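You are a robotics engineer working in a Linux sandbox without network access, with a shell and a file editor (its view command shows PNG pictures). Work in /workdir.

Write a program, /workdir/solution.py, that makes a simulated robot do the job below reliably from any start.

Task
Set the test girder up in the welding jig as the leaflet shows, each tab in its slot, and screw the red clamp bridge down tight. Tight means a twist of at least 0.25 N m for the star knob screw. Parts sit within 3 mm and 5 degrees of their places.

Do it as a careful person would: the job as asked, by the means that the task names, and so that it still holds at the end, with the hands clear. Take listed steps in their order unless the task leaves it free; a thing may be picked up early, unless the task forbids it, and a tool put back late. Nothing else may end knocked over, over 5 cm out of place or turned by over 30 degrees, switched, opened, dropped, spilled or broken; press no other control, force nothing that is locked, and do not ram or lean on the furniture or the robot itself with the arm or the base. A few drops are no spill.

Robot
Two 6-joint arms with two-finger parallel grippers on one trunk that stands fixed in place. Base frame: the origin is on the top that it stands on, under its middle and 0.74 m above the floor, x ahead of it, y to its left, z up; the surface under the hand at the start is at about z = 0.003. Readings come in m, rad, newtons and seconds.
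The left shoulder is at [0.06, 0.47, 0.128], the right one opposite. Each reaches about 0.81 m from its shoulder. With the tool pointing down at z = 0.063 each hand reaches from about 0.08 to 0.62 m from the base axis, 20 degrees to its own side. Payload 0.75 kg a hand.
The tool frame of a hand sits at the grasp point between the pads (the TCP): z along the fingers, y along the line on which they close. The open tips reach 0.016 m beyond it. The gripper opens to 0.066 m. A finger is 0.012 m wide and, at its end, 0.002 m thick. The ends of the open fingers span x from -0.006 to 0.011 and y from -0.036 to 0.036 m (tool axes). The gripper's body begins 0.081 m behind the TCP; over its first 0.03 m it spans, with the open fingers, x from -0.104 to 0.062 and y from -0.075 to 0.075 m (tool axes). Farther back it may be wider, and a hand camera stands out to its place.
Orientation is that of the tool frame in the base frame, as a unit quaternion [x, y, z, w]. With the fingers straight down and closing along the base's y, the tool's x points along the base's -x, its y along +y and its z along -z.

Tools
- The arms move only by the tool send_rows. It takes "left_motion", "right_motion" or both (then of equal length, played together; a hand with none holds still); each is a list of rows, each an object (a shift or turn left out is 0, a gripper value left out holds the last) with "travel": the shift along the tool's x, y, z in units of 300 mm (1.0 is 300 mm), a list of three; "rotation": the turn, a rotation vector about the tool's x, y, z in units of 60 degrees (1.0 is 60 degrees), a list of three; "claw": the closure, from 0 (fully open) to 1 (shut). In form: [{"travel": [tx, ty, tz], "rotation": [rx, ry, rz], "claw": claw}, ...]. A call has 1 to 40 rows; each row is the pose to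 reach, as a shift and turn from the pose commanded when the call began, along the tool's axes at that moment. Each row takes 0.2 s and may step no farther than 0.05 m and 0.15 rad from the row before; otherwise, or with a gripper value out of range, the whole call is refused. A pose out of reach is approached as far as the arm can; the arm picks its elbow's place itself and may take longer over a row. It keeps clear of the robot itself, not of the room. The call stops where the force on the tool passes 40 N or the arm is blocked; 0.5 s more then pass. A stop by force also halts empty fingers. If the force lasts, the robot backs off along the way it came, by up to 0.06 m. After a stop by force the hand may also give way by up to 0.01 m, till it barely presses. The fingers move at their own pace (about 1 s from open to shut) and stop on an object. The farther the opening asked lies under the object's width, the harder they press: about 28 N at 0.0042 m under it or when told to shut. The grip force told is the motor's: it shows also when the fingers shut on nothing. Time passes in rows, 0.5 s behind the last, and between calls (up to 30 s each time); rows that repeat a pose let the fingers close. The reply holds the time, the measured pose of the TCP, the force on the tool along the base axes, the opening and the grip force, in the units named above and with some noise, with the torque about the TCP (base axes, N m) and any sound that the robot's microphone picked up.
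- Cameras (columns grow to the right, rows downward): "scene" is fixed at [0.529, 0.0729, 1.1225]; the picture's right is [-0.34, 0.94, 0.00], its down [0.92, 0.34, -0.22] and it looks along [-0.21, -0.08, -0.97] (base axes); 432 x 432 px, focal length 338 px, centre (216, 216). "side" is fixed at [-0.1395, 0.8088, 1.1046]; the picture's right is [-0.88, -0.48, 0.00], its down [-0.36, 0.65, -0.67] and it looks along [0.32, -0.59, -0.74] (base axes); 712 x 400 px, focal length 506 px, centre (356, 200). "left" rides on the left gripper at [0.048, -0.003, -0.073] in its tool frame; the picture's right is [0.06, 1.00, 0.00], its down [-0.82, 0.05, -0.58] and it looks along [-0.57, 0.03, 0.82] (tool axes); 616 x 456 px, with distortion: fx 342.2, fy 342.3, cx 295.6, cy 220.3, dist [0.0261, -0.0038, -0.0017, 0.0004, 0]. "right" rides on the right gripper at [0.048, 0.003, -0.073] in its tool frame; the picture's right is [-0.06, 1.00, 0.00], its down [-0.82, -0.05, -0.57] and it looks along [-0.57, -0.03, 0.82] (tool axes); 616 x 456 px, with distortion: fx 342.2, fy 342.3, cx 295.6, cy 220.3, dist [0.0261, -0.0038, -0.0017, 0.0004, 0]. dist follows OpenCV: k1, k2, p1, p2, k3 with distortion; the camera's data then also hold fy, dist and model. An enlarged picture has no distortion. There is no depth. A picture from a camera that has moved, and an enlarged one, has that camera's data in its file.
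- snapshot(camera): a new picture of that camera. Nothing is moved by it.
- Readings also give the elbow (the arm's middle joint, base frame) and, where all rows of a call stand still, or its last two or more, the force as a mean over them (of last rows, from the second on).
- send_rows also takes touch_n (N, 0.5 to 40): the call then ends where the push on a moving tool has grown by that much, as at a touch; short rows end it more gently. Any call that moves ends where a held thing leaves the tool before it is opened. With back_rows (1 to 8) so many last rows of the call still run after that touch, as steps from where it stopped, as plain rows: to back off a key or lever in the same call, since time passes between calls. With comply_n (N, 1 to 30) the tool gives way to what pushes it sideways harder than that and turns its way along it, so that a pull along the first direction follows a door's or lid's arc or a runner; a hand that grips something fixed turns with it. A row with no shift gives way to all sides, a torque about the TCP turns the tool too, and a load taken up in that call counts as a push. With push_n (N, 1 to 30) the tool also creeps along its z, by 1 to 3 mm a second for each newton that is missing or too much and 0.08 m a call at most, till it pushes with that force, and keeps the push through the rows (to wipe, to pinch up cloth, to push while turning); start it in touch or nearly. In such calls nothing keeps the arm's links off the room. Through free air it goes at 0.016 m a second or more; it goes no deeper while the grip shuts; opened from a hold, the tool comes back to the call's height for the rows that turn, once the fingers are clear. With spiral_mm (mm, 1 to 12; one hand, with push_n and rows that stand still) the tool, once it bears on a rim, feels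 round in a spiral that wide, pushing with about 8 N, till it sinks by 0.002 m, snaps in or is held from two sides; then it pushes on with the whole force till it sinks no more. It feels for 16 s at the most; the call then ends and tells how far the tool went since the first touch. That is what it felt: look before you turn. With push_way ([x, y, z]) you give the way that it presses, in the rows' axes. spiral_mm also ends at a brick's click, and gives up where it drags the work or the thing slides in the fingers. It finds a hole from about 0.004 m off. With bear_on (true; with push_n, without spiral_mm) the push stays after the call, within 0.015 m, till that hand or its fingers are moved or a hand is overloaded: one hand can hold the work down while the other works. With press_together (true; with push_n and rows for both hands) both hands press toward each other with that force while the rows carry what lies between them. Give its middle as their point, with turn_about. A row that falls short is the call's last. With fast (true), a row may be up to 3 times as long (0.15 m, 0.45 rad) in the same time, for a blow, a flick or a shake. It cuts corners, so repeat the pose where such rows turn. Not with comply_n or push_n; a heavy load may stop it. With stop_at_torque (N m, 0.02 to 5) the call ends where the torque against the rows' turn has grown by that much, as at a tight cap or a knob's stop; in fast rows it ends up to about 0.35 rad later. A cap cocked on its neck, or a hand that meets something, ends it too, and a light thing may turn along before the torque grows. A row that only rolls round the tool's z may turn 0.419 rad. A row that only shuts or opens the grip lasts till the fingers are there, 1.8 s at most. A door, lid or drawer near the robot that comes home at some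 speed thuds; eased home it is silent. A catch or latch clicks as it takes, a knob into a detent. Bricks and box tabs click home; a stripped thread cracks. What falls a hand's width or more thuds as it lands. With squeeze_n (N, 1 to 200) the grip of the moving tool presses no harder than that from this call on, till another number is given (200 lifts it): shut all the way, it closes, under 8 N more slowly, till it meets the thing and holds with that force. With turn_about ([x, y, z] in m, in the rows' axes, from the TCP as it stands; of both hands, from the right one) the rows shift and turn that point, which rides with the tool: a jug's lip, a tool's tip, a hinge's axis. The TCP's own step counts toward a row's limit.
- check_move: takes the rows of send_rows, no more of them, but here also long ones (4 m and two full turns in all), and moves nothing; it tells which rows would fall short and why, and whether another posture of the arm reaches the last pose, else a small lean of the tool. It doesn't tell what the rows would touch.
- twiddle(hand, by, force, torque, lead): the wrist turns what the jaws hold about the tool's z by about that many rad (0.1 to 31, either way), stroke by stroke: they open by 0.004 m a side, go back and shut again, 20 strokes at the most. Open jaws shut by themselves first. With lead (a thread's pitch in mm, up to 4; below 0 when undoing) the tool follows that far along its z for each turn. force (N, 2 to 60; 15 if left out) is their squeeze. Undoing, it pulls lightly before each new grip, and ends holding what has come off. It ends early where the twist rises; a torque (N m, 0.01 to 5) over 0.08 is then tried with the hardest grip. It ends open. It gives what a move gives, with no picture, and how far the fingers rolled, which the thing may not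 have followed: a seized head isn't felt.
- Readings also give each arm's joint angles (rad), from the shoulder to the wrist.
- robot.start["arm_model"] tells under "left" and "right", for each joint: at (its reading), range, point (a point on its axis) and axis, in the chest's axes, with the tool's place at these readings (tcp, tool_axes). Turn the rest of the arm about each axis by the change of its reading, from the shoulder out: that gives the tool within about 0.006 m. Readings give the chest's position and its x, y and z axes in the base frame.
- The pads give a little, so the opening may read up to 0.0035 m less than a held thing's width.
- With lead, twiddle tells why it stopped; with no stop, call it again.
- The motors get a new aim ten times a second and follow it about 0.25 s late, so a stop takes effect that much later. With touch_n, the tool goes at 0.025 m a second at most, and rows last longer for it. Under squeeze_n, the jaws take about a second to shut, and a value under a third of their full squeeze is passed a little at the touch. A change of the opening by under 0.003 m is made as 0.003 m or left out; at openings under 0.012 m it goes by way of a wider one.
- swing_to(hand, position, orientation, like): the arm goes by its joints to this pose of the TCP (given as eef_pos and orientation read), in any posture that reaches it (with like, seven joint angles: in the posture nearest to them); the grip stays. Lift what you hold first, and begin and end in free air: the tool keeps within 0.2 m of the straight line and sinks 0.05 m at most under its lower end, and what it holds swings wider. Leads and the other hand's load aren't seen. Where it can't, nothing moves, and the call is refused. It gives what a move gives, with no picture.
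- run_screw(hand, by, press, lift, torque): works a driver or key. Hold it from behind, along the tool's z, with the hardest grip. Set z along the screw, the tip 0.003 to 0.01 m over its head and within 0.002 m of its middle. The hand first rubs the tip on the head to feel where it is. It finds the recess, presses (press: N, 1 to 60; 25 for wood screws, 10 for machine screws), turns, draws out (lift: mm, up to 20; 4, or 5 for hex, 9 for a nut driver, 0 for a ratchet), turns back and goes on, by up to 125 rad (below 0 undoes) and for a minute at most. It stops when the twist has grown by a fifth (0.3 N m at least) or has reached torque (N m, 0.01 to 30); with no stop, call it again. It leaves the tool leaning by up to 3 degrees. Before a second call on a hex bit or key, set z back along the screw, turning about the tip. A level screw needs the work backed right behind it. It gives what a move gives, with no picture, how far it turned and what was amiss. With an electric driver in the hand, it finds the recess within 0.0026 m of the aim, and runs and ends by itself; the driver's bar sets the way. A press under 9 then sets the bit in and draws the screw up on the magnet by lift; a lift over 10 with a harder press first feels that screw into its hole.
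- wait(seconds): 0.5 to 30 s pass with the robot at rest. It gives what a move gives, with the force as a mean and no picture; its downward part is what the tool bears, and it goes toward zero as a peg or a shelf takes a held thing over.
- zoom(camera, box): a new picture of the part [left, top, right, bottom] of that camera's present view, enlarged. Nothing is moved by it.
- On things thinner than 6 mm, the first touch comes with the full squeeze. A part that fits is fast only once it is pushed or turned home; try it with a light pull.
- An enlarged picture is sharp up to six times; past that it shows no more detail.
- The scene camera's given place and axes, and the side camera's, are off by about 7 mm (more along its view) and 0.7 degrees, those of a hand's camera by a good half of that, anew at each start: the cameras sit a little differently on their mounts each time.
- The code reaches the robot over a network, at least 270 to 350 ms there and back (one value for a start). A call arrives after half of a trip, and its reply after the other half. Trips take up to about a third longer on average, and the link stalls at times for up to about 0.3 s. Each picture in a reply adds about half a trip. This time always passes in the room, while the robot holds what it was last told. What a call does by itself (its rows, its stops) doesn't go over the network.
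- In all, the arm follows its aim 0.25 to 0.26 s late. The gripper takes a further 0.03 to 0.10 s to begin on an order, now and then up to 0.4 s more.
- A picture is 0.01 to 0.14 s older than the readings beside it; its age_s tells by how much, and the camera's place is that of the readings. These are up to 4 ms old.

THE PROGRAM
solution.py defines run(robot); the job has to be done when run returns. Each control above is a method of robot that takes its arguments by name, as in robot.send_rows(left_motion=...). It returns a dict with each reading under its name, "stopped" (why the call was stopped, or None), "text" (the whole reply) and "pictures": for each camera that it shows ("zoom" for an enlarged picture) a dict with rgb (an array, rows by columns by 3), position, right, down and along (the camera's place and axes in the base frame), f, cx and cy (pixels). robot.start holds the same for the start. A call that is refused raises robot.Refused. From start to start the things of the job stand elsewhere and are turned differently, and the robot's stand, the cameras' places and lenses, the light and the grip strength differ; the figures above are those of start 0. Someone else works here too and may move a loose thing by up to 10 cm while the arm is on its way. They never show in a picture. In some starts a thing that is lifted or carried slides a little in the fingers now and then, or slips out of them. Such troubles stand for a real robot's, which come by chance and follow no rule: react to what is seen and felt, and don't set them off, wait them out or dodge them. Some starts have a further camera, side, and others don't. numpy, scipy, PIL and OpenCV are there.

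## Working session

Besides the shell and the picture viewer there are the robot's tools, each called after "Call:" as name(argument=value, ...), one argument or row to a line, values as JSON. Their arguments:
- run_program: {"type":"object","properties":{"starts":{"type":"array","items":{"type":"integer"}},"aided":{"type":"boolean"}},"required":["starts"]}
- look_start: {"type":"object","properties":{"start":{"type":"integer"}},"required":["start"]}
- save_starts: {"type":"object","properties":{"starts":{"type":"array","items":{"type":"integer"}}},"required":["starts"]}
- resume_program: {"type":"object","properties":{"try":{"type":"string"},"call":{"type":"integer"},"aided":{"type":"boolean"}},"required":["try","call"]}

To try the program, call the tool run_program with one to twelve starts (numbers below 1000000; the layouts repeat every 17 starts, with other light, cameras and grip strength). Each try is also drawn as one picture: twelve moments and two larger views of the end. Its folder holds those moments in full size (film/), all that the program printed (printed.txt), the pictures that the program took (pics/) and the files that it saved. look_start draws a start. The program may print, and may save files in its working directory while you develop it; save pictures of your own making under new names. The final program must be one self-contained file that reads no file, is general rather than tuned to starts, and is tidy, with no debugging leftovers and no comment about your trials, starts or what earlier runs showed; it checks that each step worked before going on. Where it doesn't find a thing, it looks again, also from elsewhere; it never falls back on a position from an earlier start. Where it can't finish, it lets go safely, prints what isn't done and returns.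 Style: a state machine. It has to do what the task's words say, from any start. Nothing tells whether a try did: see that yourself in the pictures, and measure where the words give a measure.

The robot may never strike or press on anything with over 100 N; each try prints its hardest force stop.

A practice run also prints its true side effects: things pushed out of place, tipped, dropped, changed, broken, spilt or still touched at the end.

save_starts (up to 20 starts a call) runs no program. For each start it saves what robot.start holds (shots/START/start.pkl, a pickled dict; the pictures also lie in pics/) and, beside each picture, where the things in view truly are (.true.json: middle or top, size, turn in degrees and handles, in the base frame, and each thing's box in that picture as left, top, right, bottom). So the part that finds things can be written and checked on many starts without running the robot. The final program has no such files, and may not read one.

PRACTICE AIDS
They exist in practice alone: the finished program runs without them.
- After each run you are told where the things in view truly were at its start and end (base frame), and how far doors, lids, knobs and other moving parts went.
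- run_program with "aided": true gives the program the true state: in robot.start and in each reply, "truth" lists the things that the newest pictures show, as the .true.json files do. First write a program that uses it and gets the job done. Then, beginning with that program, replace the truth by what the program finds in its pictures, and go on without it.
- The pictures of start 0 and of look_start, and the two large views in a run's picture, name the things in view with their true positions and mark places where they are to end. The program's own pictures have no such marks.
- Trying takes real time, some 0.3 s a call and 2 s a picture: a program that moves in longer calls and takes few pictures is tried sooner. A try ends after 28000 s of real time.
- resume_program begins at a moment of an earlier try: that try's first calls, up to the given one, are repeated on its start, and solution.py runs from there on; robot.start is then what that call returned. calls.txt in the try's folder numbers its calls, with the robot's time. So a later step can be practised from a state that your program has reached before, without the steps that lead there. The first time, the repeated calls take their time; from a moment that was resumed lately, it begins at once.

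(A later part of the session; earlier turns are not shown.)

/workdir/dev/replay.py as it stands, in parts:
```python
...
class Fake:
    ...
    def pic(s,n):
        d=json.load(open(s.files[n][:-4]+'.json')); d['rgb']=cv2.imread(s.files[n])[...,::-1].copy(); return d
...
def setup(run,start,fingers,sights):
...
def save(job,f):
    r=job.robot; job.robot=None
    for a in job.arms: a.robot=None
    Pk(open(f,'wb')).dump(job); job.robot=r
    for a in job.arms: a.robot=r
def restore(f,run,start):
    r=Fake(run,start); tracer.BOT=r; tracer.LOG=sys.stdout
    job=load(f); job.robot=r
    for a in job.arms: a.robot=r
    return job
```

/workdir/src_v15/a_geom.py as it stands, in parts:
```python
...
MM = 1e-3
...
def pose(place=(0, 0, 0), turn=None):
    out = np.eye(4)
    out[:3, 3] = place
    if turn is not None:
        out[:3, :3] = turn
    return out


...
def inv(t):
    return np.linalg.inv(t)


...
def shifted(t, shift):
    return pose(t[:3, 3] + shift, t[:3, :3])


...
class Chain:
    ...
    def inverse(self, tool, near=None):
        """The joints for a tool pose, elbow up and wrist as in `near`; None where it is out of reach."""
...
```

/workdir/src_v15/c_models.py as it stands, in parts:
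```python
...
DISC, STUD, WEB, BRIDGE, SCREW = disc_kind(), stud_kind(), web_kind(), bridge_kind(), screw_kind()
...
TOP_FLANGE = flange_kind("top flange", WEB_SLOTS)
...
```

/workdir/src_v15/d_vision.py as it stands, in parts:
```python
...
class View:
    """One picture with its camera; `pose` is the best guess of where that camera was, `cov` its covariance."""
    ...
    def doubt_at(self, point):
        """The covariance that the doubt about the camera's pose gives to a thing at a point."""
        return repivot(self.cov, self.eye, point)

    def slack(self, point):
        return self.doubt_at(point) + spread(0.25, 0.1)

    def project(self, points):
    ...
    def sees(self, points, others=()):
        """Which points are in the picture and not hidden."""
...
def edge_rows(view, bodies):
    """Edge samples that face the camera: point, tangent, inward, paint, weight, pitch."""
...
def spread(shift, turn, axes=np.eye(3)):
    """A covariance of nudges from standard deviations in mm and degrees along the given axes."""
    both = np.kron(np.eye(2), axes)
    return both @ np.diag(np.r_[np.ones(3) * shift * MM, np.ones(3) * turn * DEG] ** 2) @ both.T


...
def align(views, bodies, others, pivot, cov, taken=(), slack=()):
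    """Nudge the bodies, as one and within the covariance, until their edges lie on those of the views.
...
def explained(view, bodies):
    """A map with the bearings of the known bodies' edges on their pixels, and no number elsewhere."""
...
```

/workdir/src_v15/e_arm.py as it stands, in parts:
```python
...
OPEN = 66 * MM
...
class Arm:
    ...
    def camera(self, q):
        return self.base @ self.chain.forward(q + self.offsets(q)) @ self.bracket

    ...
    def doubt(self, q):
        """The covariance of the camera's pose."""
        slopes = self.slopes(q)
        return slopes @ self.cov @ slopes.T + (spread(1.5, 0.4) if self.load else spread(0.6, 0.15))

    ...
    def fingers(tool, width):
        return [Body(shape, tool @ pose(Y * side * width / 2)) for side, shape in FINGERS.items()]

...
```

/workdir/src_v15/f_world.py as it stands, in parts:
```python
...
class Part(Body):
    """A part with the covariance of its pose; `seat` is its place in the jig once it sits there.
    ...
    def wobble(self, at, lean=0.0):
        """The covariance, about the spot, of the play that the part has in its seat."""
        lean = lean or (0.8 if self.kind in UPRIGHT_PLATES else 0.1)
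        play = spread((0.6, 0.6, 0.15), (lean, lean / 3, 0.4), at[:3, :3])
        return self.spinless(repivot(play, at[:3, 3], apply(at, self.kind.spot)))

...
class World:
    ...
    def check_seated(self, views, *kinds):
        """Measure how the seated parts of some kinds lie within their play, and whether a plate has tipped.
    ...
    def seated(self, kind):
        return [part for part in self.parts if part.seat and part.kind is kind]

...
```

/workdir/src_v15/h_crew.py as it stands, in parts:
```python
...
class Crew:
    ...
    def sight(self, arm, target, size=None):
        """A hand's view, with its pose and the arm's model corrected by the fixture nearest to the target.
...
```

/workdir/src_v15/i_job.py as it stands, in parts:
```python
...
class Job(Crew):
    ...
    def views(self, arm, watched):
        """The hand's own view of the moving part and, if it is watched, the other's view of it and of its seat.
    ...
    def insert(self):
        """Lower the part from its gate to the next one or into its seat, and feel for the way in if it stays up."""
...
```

View /tmp/s1.png

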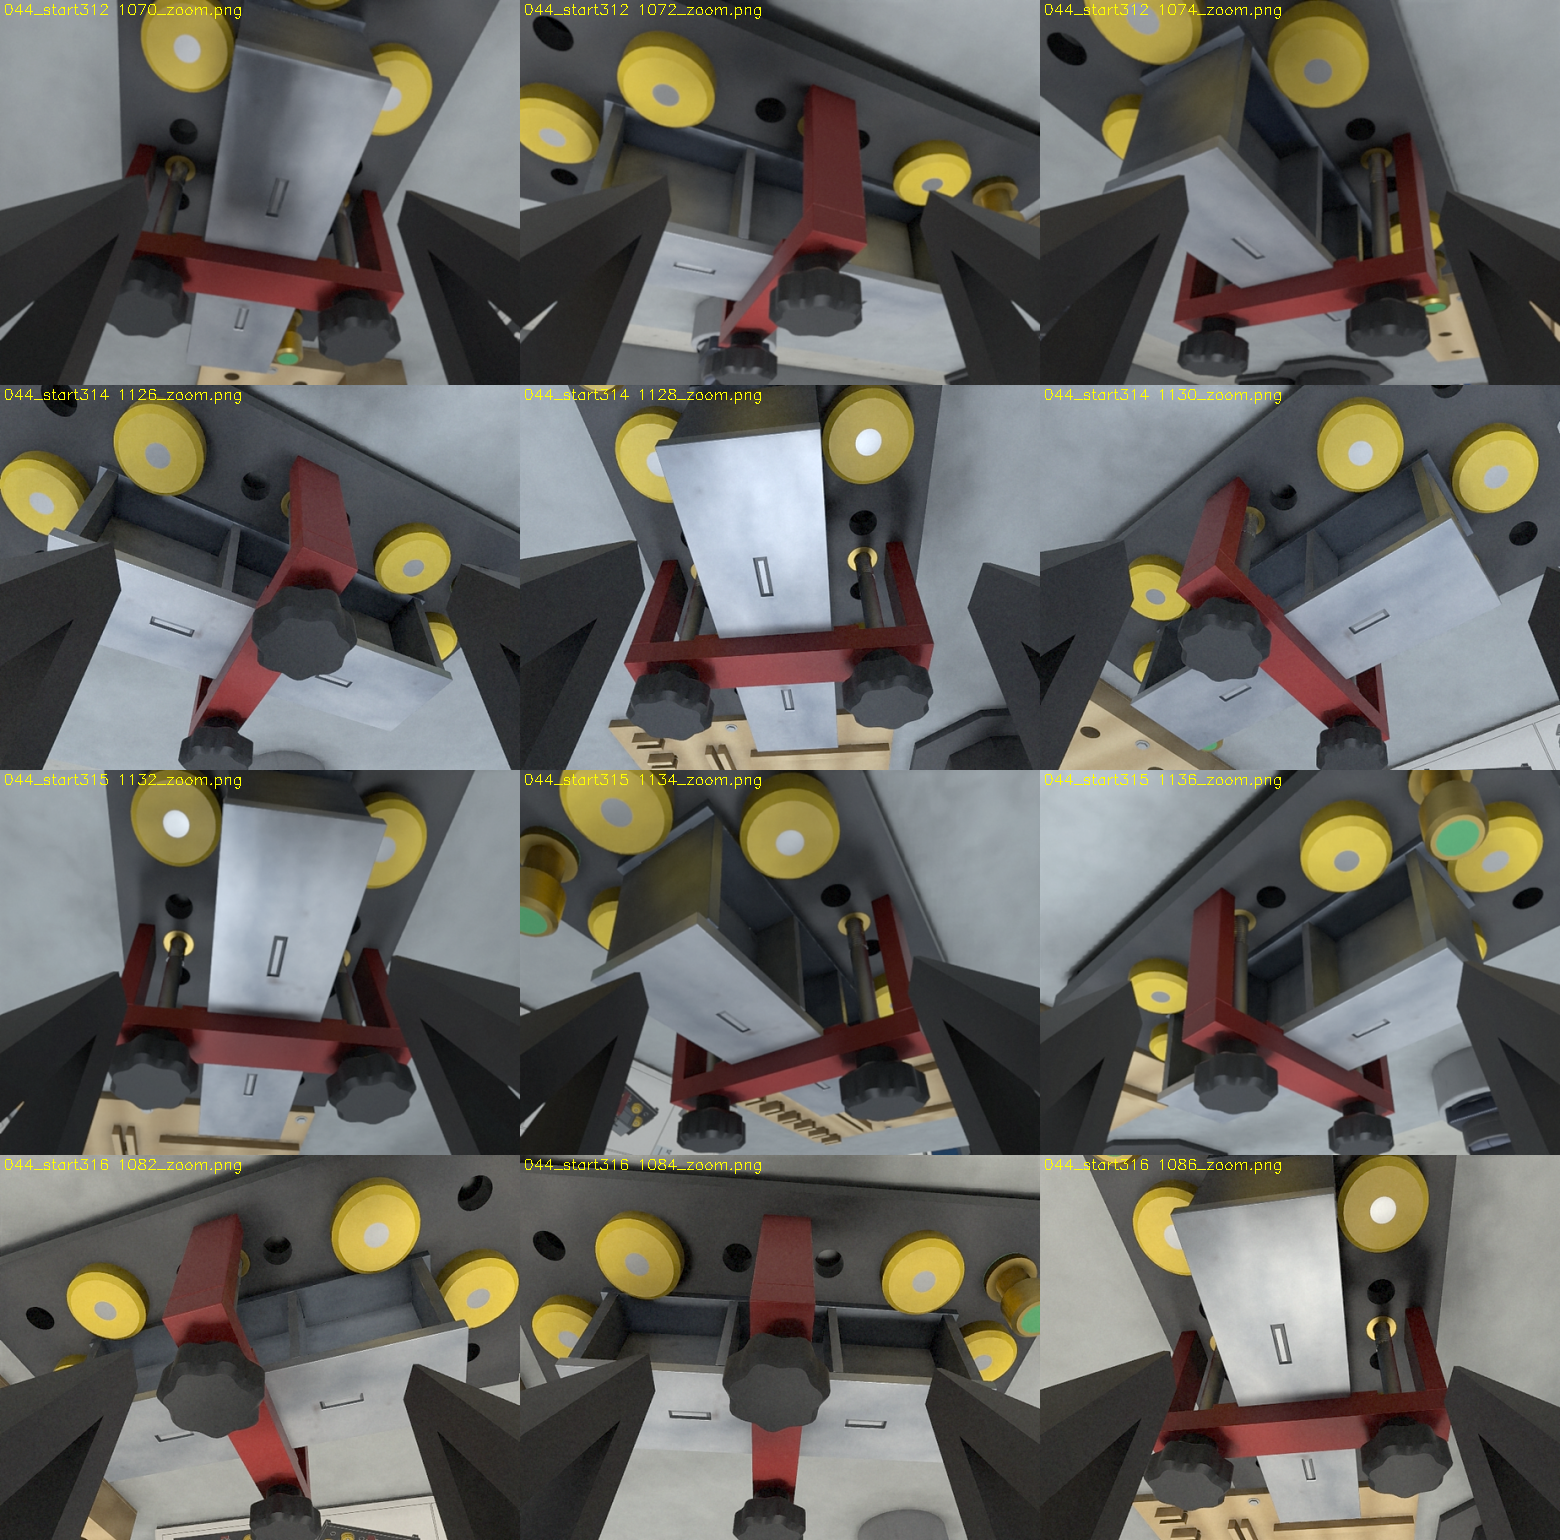

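View /tmp/s.png

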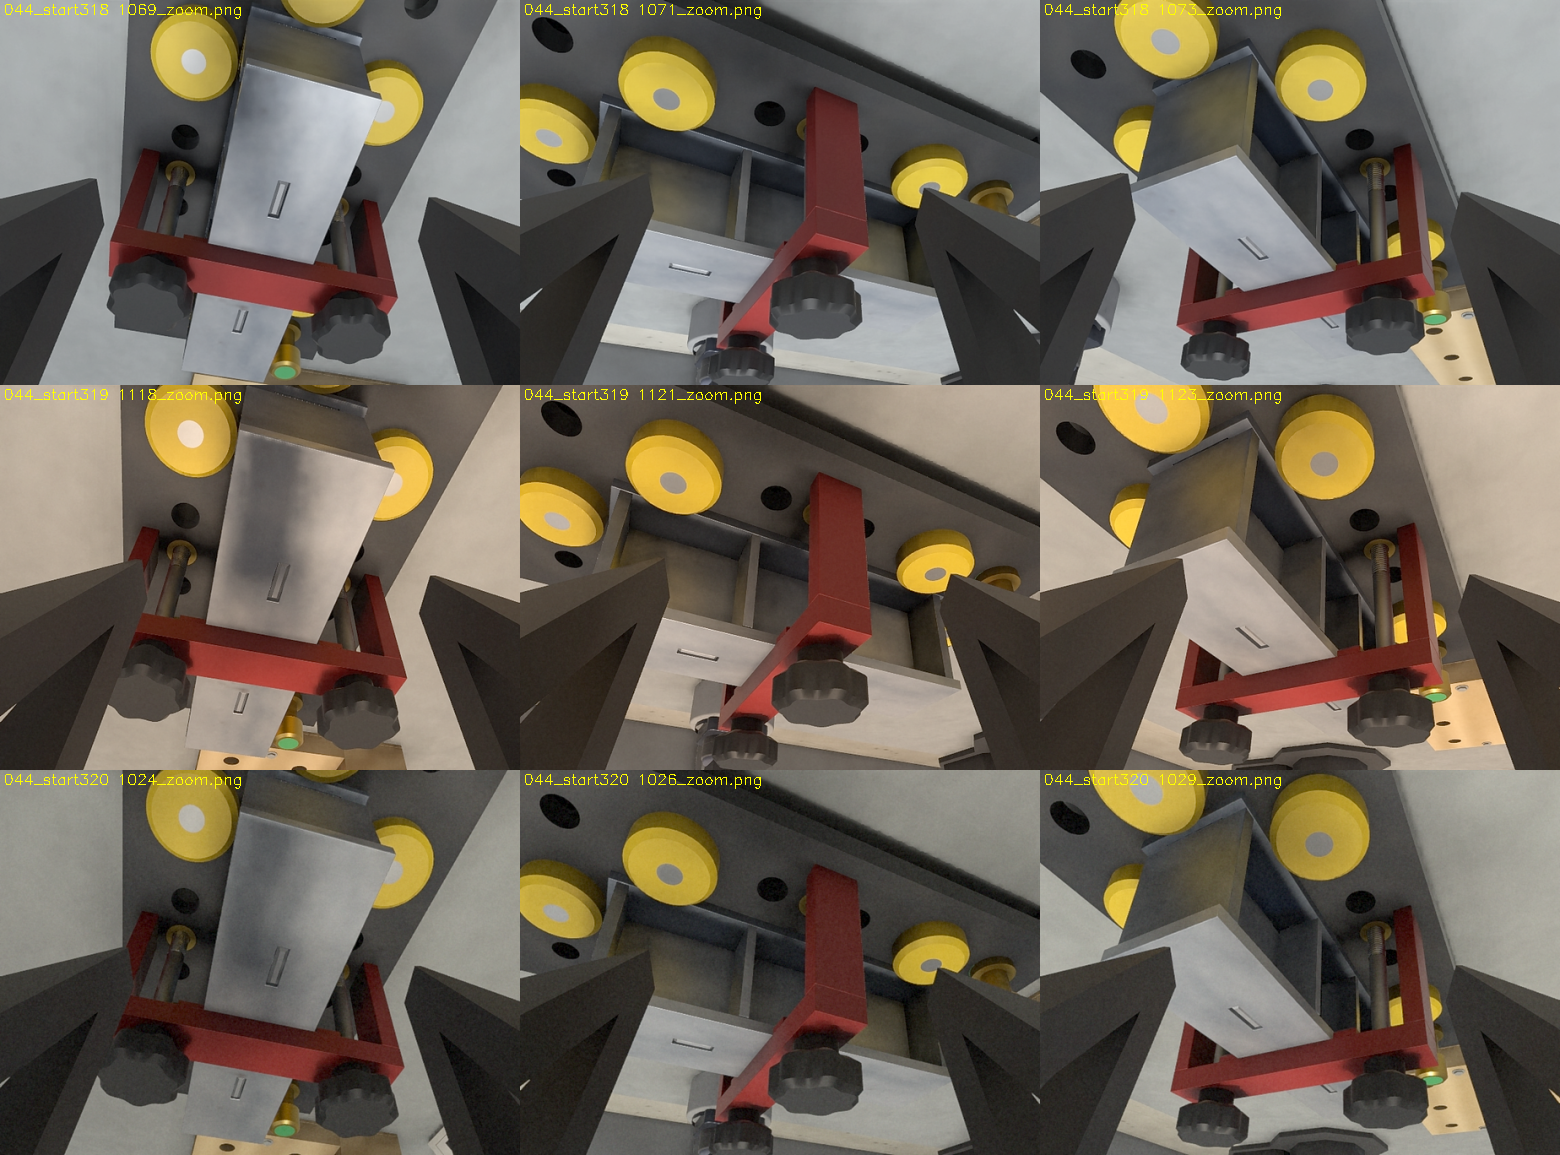

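Call:
save_starts(
  starts=[313,317,321,319,314],
)

```text
shots/313: start.pkl, pics/000_scene.true.json, pics/000_right.true.json, pics/000_left.true.json, pics/000_side.true.json
shots/317: start.pkl, pics/000_scene.true.json, pics/000_right.true.json, pics/000_left.true.json, pics/000_side.true.json
shots/321: start.pkl, pics/000_scene.true.json, pics/000_right.true.json, pics/000_left.true.json, pics/000_side.true.json
shots/319: start.pkl, pics/000_scene.true.json, pics/000_right.true.json, pics/000_left.true.json, pics/000_side.true.json
shots/314: start.pkl, pics/000_scene.true.json, pics/000_right.true.json, pics/000_left.true.json, pics/000_side.true.json
```

```bash
cd /workdir; cat /tmp/r1.py; for s in 313 317 321; do echo $s; awk '$NF=="snapshot"||$NF=="zoom"{printf "%s ",$1}' runs/044_start$s/calls.txt | cut -c1-260; echo; done; cat runs/044_start314/printed.txt; cat runs/044_start319/printed.txt; ls runs/044_start313/pics | sort -n | grep png | head -45 | tr '\n' ' '
```

```text
import sys; sys.path.insert(0,'/workdir/dev')
from replay import *
job=setup('040_start311',311,[(15,17,19),(35,37,39)],[(21,23,25,28,30,32),(41,43,46,48,50,52)])
print(job.world.jig.pose)
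save(job,'/tmp/j311.pkl')
313
5 6 7 8 9 10 11 12 13 15 17 19 21 23 26 28 30 32 35 37 39 41 43 45 47 49 51 54 57 65 68 69 73 74 80 81 85 86 89 92 100 102 103 107 108 114 115 119 120 123 126 135 139 140 143 144 150 151 155 156 158 161 165 168 176 181 182 185 186 192 193 197 198 201 204 213 2

317
5 6 7 8 9 10 11 12 13 15 17 19 21 23 25 27 29 31 34 36 38 40 42 44 47 49 51 54 56 58 61 68 71 72 75 76 78 79 85 86 90 91 94 97 106 109 110 113 114 120 121 125 126 129 132 139 143 144 146 147 150 151 157 158 162 163 166 169 177 180 181 185 186 188 189 195 196 2

321
5 6 7 8 9 10 11 12 13 15 17 19 21 23 25 27 29 31 34 36 38 40 42 44 46 48 50 53 55 58 65 68 69 72 73 79 80 84 85 89 92 102 105 106 109 110 116 117 121 122 124 127 134 139 140 142 143 146 147 153 154 158 159 162 165 174 177 178 180 181 184 185 187 188 190 191 19

Trouble: the left arm stopped: out of reach
The girder is set up and clamped.
Trouble: the stop disc does not go into its seat
The girder is set up and clamped.
000_left.png 000_right.png 000_scene.png 000_side.png 007_scene.png 008_zoom.png 009_zoom.png 010_zoom.png 011_zoom.png 012_zoom.png 013_zoom.png 014_zoom.png 015_zoom.png 018_left.png 020_left.png 022_left.png 025_left.png 028_left.png 032_left.png 035_left.png 038_left.png 041_left.png 045_right.png 047_right.png 049_right.png 052_right.png 055_right.png 058_right.png 060_right.png 063_right.png 065_right.png 069_right.png 073_right.png 082_right.png 086_zoom.png 087_right.png 093_zoom.png 094_right.png 101_zoom.png 102_right.png 106_zoom.png 107_right.png 111_right.png 114_right.png 123_right.png 
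```

```bash
cd /workdir; cat > /tmp/r6.py <<'E'
import sys; sys.path.insert(0,'/workdir/dev')
from replay import *
cfg={313:([(15,17,19),(35,37,39)],[(21,23,26,28,30,32),(41,43,45,47,49,51)]),
     317:([(15,17,19),(34,36,38)],[(21,23,25,27,29,31),(40,42,44,47,49,51)]),
     321:([(15,17,19),(34,36,38)],[(21,23,25,27,29,31),(40,42,44,46,48,50)])}
for s,(F,S) in cfg.items():
    job=setup(f'044_start{s}',s,F,S); save(job,f'/tmp/j{s}.pkl')
E
python /tmp/r6.py > /tmp/r6.log 2>&1; tail -5 /tmp/r6.log | cut -c1-200
cat > /tmp/r7.py <<'E'
import sys; sys.path.insert(0,'/workdir/dev')
from replay import *
ims=[]
for s in (313,317,321):
    job=restore(f'/tmp/j{s}.pkl',f'044_start{s}',s); w=job.world
    w.parts=[]
    for step in w.steps:
        for seat in step:
            p=Part(seat.kind,seat.pose if seat.kind is not SCREW else shifted(seat.pose,-Z*9*MM),spread(1,1)); p.seat=seat; w.parts.append(p)
    ns=sorted(job.robot.files)[-3:]; views=[]
    for n in ns:
        v=View(job.robot.pic(n))
        # the hand whose mount explains the picture
        best=None
        for a in job.arms:
            q=a.chain.inverse(v.given@inv(a.mount))
            if q is not None:
                v.pose=a.camera(q); v.cov=a.doubt(q); v.blind=a.fingers(v.pose@inv(a.eye),OPEN)
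                bodies=[w.jig]+[p for p in w.parts if p.kind is not SCREW]
                fit=align([v],bodies,w.bodies(*bodies),w.jig.middle,v.doubt_at(w.jig.middle))
                if best is None or fit.support>best[0]: best=(fit.support,a,q)
        _,a,q=best; a.q=q; a.width=OPEN; job.robot.queue.append(n); views.append(job.sight(a,w.jig.place,0.25)); print(s,n,a.hand,_)
    stud=w.seated(STUD)[0]
    for v in views:
        im=cv2.resize(np.ascontiguousarray(job.robot.pic(ns[views.index(v)])['rgb'][...,::-1]),(v.width,v.height))
        rows=edge_rows(v,[stud]); rows=rows[v.sees(rows[:,:3],w.bodies())]
        for p in v.project(rows[:,:3]): cv2.circle(im,tuple(int(x) for x in p),1,(255,0,255),-1)
        ims.append(cv2.resize(im,(600,444)))
    for sel in ([0],[1],[2],[0,1,2]):
        vs=[views[i] for i in sel]; others=w.bodies(stud)
        f=align(vs,[stud],others,stud.spot,stud.wobble(stud.pose),[explained(v,others) for v in vs],[v.slack(stud.spot) for v in vs])
        print('  ',sel,'extent %.1f amount %.1f support %.2f'%(f.extent,f.amount,f.support))
    print([p.name for p in w.check_seated(views,DISC,STUD,TOP_FLANGE,BRIDGE)])
cv2.imwrite('/tmp/s.png',np.vstack([np.hstack(ims[i:i+3]) for i in range(0,9,3)]))
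E
python /tmp/r7.py 2>&1 | cut -c1-200 | tail -70
```

```text
  46    67    anchor right jig OK s0.86 a288 st1.2 [ 0.  -0.7 -0.6] [ 0.2 -0.1 -0.1]°
  48    67    anchor right jig OK s0.89 a369 st0.8 [-0.2 -0.  -0.2] [-0.1  0.   0.1]°
  50    67    anchor right jig FAIL s0.07 a23 st4.3 [0. 0. 0.] [0. 0. 0.]°
  50    67    anchor right rack FAIL s0.08 a18 st1.9 [0. 0. 0.] [0. 0. 0.]°
  50    67    anchor right block FAIL s0.01 a0 st0.2 [0. 0. 0.] [0. 0. 0.]°
 985     0    anchor left jig OK s0.58 a462 st2.7 [ 1.  -0.4 -0.8] [-0.   0.2  0.3]°
313 985 left 0.5788583467495949
 987     1    anchor left jig OK s0.51 a458 st2.7 [-1.   1.   0.5] [-0.3 -0.1  0.2]°
313 987 left 0.5106685212661651
 989     1    anchor left jig OK s0.53 a474 st1.6 [ 0.3  0.7 -0.6] [ 0.  -0.1 -0.1]°
313 989 left 0.5263111001775322
   [0] extent 18.0 amount 4.6 support 0.26
   [1] extent 51.0 amount 17.9 support 0.35
   [2] extent 0.0 amount 0.0 support 0.00
   [0, 1, 2] extent 69.5 amount 22.1 support 0.32
 989     1    track l+l+l stop disc True g0 m128 s0.71 a119 st1.3 [0.2 0.1 0. ] [ 0. -0. -0.]° slip 0.0 0.2 0.2 at [286.5 178.4  37. ] 
 989     1    track l+l+l stop disc True g0 m194 s0.73 a177 st1.3 [-0.   0.   0.1] [-0. -0. -0.]° slip 0.1 0.4 0.1 at [336.8 129.   37.1] 
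 989     2    track l+l+l stop disc True g0 m125 s0.67 a123 st1.6 [0.2 0.  0.1] [ 0.  0. -0.]° slip 0.4 0.0 0.5 at [237.  127.8  37.1] 
 989     2    track l+l+l stop disc True g0 m52 s0.71 a51 st2.0 [ 0.4  0.8 -0. ] [-0.  0.  0.]° slip 0.2 0.8 0.0 at [338.9 -20.2  37. ] 
 989     2    track l+l+l stop disc None g0 m2 s0.56 a4 st0.8  slip 0.0 0.0 0.5 at [238.6 -22.2  37. ] 
 989     2    track l+l+l stop disc None g0 m-inf s0.00 a0 st0.0  slip at [289.2 -71.6  37. ] 
 989     2    track l+l+l brass stud False g0 m-1 s0.34 a21 st1.8  slip 0.8 0.3 0.0 at [339.2 -71.   64. ] 
 989     2    track l+l+l top flange True g0 m184 s0.55 a235 st2.5 [-0.3 -0.  -0.1] [-0.  0. -0.]° slip 0.7 0.3 0.7 at [287.4  53.4  98.9] 
 989     3    track l+l+l clamp bridge True g0 m193/191 s0.58 a228 st3.1 [ 0.1 -0.9 -0.1] [0.  0.  0.2]° slip 0.3 0.9 0.4 at [287.8  52.5 108.4] 
['brass stud']
1003     3    anchor left jig OK s0.61 a541 st4.2 [2.1 0.7 0.8] [-0.   0.1  0.4]°
317 1003 left 0.6091306772681605
1005     3    anchor left jig OK s0.60 a500 st3.4 [ 0.6 -1.9 -0.5] [-0.1  0.1  0.2]°
317 1005 left 0.6023206048141798
1007     4    anchor left jig OK s0.66 a592 st4.4 [2.1 0.2 0.8] [-0.2 -0.3 -0.4]°
317 1007 left 0.6600723425042919
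   [0] extent 17.4 amount 6.5 support 0.37
   [1] extent 7.4 amount 1.5 support 0.20
   [2] extent 0.0 amount 0.0 support 0.00
   [0, 1, 2] extent 24.8 amount 7.9 support 0.32
1007     4    track l+l+l stop disc True g0 m215 s0.78 a188 st2.3 [-0.2 -0.1  0.1] [ 0. -0. -0.]° slip 0.2 0.4 0.2 at [286.3 175.2  37.1] 
1007     4    track l+l+l stop disc True g0 m184 s0.76 a162 st2.3 [ 0.3 -0.3  0.1] [-0. -0.  0.]° slip 0.6 0.0 0.5 at [336.6 124.9  37.1] 
1007     4    track l+l+l stop disc True g0 m148 s0.78 a130 st1.3 [0.2 0.4 0. ] [-0.  0. -0.]° slip 0.0 0.3 0.4 at [236.5 125.8  37. ] 
1007     4    track l+l+l stop disc True g0 m93 s0.78 a83 st1.2 [0.  0.5 0. ] [ 0. -0.  0.]° slip 0.5 0.0 0.1 at [336.  -24.3  37. ] 
1007     5    track l+l+l stop disc None g0 m4 s0.71 a5 st0.4  slip 0.0 0.2 0.1 at [235.9 -24.6  37. ] 
1007     5    track l+l+l stop disc None g0 m-inf s0.00 a0 st0.0  slip at [285.8 -74.7  37. ] 
1007     5    track l+l+l brass stud False g0 m-3 s0.32 a8 st0.7  slip 0.1 0.2 0.0 at [335.8 -74.8  64. ] 
1007     5    track l+l+l top flange True g0 m272 s0.64 a294 st4.6 [ 0.   0.7 -0.2] [ 0.  -0.   0.2]° slip 0.6 1.1 1.8 at [286.1  51.   98.8] 
1007     5    track l+l+l clamp bridge True g0 m338/334 s0.69 a323 st3.7 [ 0.2 -0.2 -0.1] [ 0.1  0.  -0.1]° slip 0.6 0.3 0.7 at [286.3  49.9 108.4] 
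['brass stud']
1002     6    anchor left jig OK s0.53 a452 st3.4 [-1.5  2.3  0.1] [-0.3 -0.2  0.1]°
321 1002 left 0.5319537323183139
1004     6    anchor left jig OK s0.62 a440 st4.0 [-2.7 -0.  -1.2] [ 0.  -0.5 -0.3]°
321 1004 left 0.618729343227279
1006     6    anchor left jig OK s0.53 a480 st3.4 [1.8 0.9 0.3] [-0.2  0.4 -0.1]°
321 1006 left 0.525719256900815
   [0] extent 25.2 amount 7.6 support 0.30
   [1] extent 0.0 amount 0.0 support 0.00
   [2] extent 6.2 amount 0.6 support 0.10
   [0, 1, 2] extent 31.3 amount 8.2 support 0.26
1006     7    track l+l+l stop disc True g0 m150 s0.73 a135 st1.5 [0.  0.3 0.1] [-0. -0.  0.]° slip 0.3 0.0 0.2 at [277.4 265.9  37.1] 
1006     7    track l+l+l stop disc True g0 m85 s0.72 a79 st1.1 [-0.  -0.   0.1] [-0. -0. -0.]° slip 0.4 0.0 0.0 at [326.4 214.6  37.1] 
1006     7    track l+l+l stop disc True g0 m97 s0.76 a86 st0.5 [ 0.1  0.  -0. ] [-0.  0. -0.]° slip 0.0 0.2 0.1 at [226.6 216.6  37. ] 
1006     7    track l+l+l stop disc True g0 m83 s0.66 a88 st2.3 [0.  0.4 0.1] [ 0. -0.  0.]° slip 1.0 1.4 0.0 at [323.7  65.1  37.1] 
1006     7    track l+l+l stop disc True g0 m82 s0.69 a80 st1.3 [-0.2  0.5 -0. ] [ 0. -0. -0.]° slip 0.0 0.1 0.4 at [223.5  67.1  37. ] 
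1006     7    track l+l+l stop disc True g0 m7 s0.63 a8 st0.7 [-0.1 -0.2  0. ] [-0.  0.  0.]° slip 0.0 0.0 0.4 at [272.6  15.5  37. ] 
1006     8    track l+l+l brass stud False g0 m-4 s0.30 a10 st0.3  slip 0.1 0.0 0.1 at [322.7  14.7  64. ] 
1006     8    track l+l+l top flange True g0 m276 s0.61 a308 st2.9 [ 0.5 -0.3 -0.1] [-0.  -0.   0.1]° slip 1.1 0.8 1.0 at [275.5 140.3  98.9] 
1006     8    track l+l+l clamp bridge True g0 m254/250 s0.62 a273 st3.5 [-0.1 -0.4 -0.2] [-0.  -0.   0.1]° slip 0.5 0.5 0.6 at [275.  140.3 108.3] 
['brass stud']
```

View /tmp/s.png

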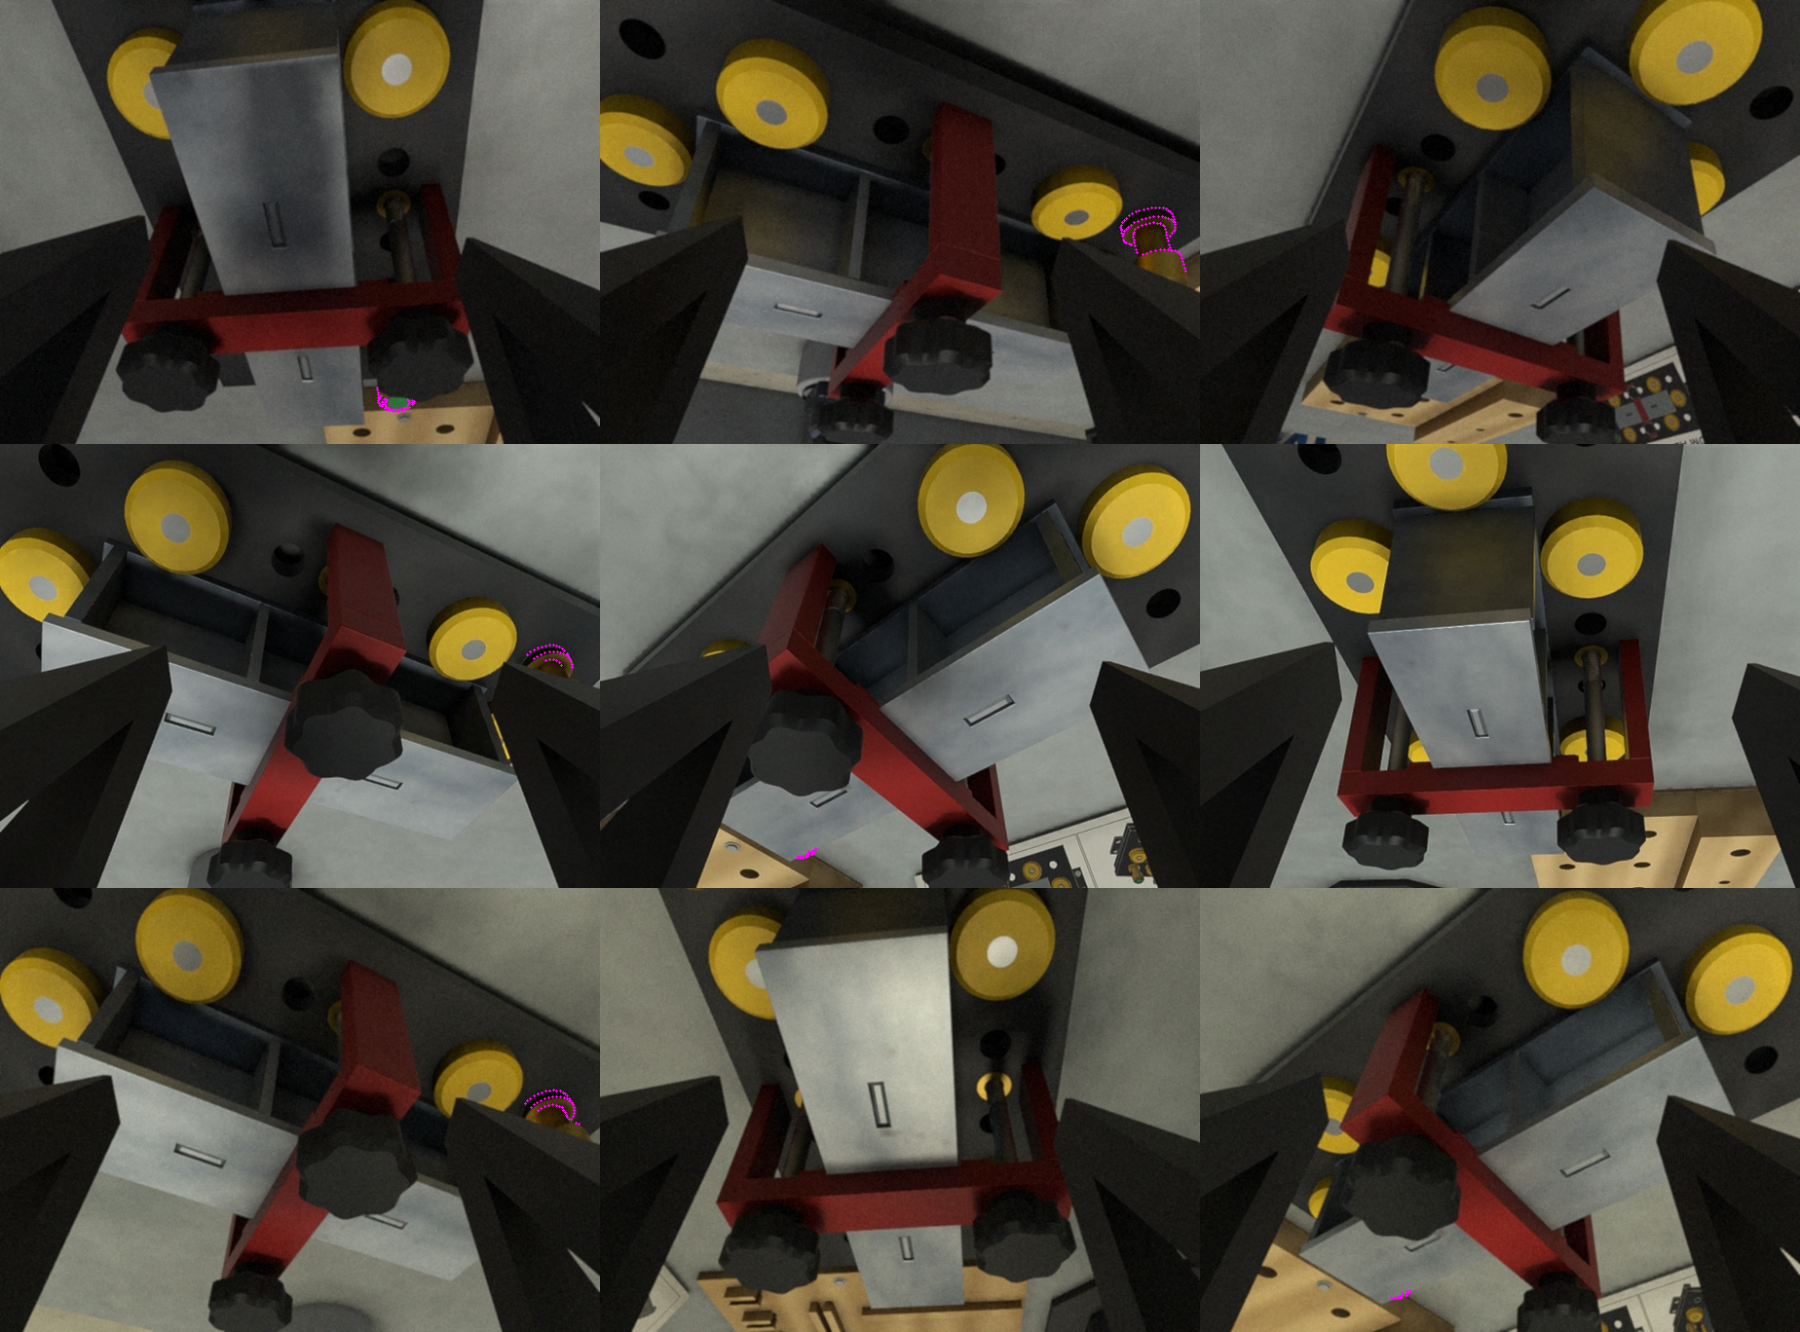

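```bash
cd /workdir; grep -h "track.*brass stud" runs/03[345]*/log.txt 2>/dev/null | awk '{for(i=1;i<=NF;i++) if($i ~ /^s[0-9]/) printf "%s %s %s %s\n",$4,$7,$i,$(i+1)}' | sort | uniq -c | sort -k4 | head -60; ls runs/034_start120; grep -n "pc\b" /dev/null; sed -n 1,5p /tmp/r6.log | cut -c1-100; grep -n "  50 " /tmp/r6.log | head; awk '$1>=46 && $1<=53' runs/044_start321/calls.txt
```

```text
      1 r True s0.44 a26
      1 r+l True s0.48 a106
      1 r+l True s0.48 a117
      2 r+l True s0.48 a129
      1 r True s0.48 a29
      1 r+l True s0.49 a110
      1 r+l True s0.49 a119
      1 r+l True s0.49 a120
      1 r+l True s0.49 a130
      2 r+l True s0.49 a97
      2 r+l True s0.50 a115
      1 r+l True s0.50 a116
      1 r+l True s0.50 a119
      1 r+l True s0.50 a124
      1 r+l True s0.50 a126
      1 r+l True s0.50 a131
      1 r+l True s0.50 a135
      1 r True s0.50 a17
      1 r+l True s0.51 a114
      1 r+l True s0.51 a121
      1 r+l True s0.51 a129
      1 r True s0.51 a35
      1 r True s0.51 a59
      1 r True s0.51 a61
      1 r True s0.51 a62
      1 r True s0.51 a73
      1 r+l True s0.52 a113
      1 r+l True s0.52 a122
      1 r+l True s0.52 a141
      1 r True s0.52 a53
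      1 r+l True s0.53 a135
      1 r+l True s0.53 a144
      1 r True s0.53 a33
      1 r True s0.53 a72
      1 r+l True s0.54 a135
      1 r+l True s0.54 a146
      1 r True s0.54 a33
      1 r True s0.54 a79
      1 r+l True s0.55 a129
      1 r+l True s0.55 a142
      1 r+l True s0.55 a150
      2 r True s0.55 a57
      1 r+l True s0.56 a151
      1 r+l True s0.56 a152
      1 r True s0.56 a35
      1 r+l True s0.57 a129
      1 r+l True s0.57 a138
      1 r True s0.57 a56
      1 r True s0.57 a69
      1 r True s0.58 a67
      1 r True s0.59 a69
      1 r True s0.61 a74
      1 r True s0.61 a85
      1 r True s0.62 a39
      1 r True s0.62 a43
      1 r True s0.64 a80
      1 r True s0.66 a10
      1 r True s0.67 a48
calls.txt
ck
film
film.png
fit
lead.txt
log.txt
pics
printed.txt
solution.py
   0     0 == survey 
  13     1    anchor scene jig OK s0.79 a296 st1.3 [ 8.2  1.7 -0.6] [-0.1  0.3 -0.1]°
  13     6    find 1 clamp bridge 2.6s 0.89[ 131. -326.   79.] t0 
  13     9    find 1 brass stud 3.0s 0.69[ 465. -194.   80.] t0 
  13    13    find 1 stop disc 3.4s 0.84[ 239. -463.   27.] t1  0.79[ 105. -208.   27.] t1  0.79[401
45:  13    50    find 1 clamp bridge 2.9s 0.91[  77. -287.   79.] t0 
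63:  50    67    anchor right jig FAIL s0.07 a23 st4.3 [0. 0. 0.] [0. 0. 0.]°
64:  50    67    anchor right rack FAIL s0.08 a18 st1.9 [0. 0. 0.] [0. 0. 0.]°
65:  50    67    anchor right block FAIL s0.01 a0 st0.2 [0. 0. 0.] [0. 0. 0.]°
46 118.8 s snapshot
47 121.4 s send_rows
48 121.7 s snapshot
49 130.4 s send_rows
50 130.7 s snapshot
51 138.7 s send_rows
52 145.6 s send_rows
53 145.9 s snapshot
```

```bash
cd /workdir; for s in 313 314 318 319; do echo $s; grep -n "wait" runs/044_start$s/calls.txt; done; n=$(grep wait runs/044_start319/calls.txt | head -1 | cut -d' ' -f1); python dev/pc.py 044_start319 6 320 $((n-62)) $((n+25)) 1
```

```text
313
162:162 359.1 s wait
314
340:340 728.3 s wait
318
98:98 234.4 s wait
319
269:269 584.6 s wait
34
```

View /tmp/s.png

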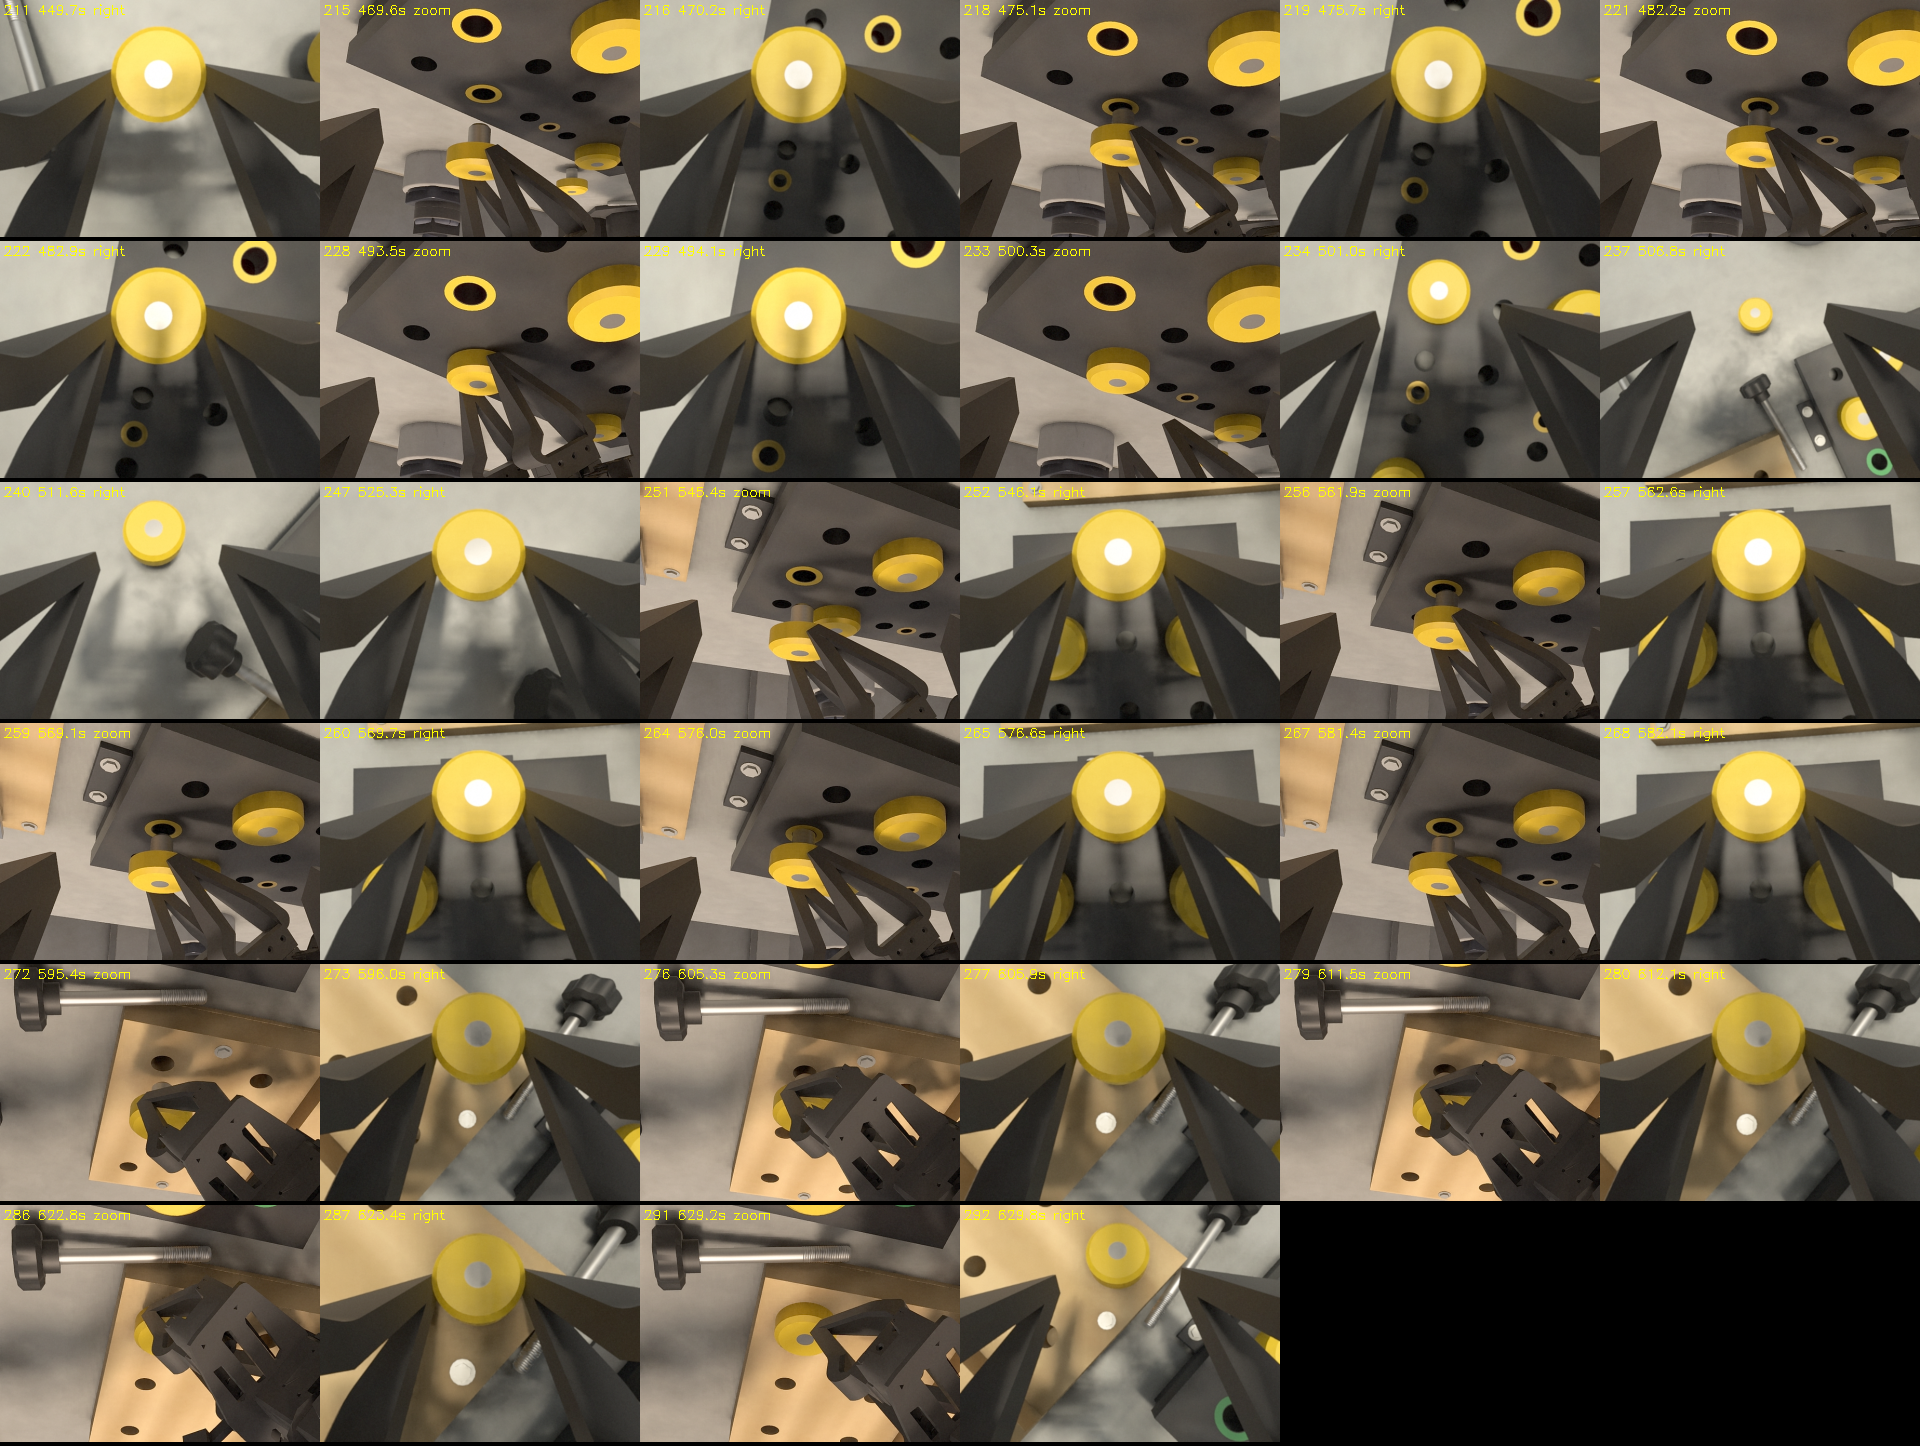

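```bash
cd /workdir; awk '$1>=322 && $1<=362' runs/044_start314/calls.txt | tr '\n' ';'; python dev/pc.py 044_start314 6 320 318 400 1
```

```text
322 695.9 s send_rows;323 697.2 s send_rows;324 697.5 s zoom;325 698.1 s snapshot;326 700.1 s send_rows;327 701.3 s send_rows;328 703.8 s send_rows;329 704.1 s zoom;330 704.7 s snapshot;331 711.7 s send_rows;332 712.1 s snapshot;333 715.9 s send_rows;334 717.3 s send_rows;335 717.6 s snapshot;336 721.6 s send_rows;337 723.7 s send_rows;338 725.4 s send_rows;339 726.4 s swing_to;340 728.3 s wait;341 729.3 s send_rows;342 731.5 s send_rows;343 735.5 s send_rows;344 736.8 s send_rows;345 737.1 s snapshot;346 740.9 s send_rows;347 742.1 s send_rows;348 742.5 s snapshot;349 746.4 s send_rows;350 750.7 s send_rows;351 754.9 s send_rows;352 756.9 s send_rows;353 758.8 s send_rows;354 760.8 s send_rows;355 762.6 s send_rows;356 764.2 s send_rows;357 764.5 s snapshot;358 771.6 s send_rows;359 774.3 s send_rows;360 775.7 s send_rows;361 776.0 s zoom;362 776.6 s snapshot;25
```

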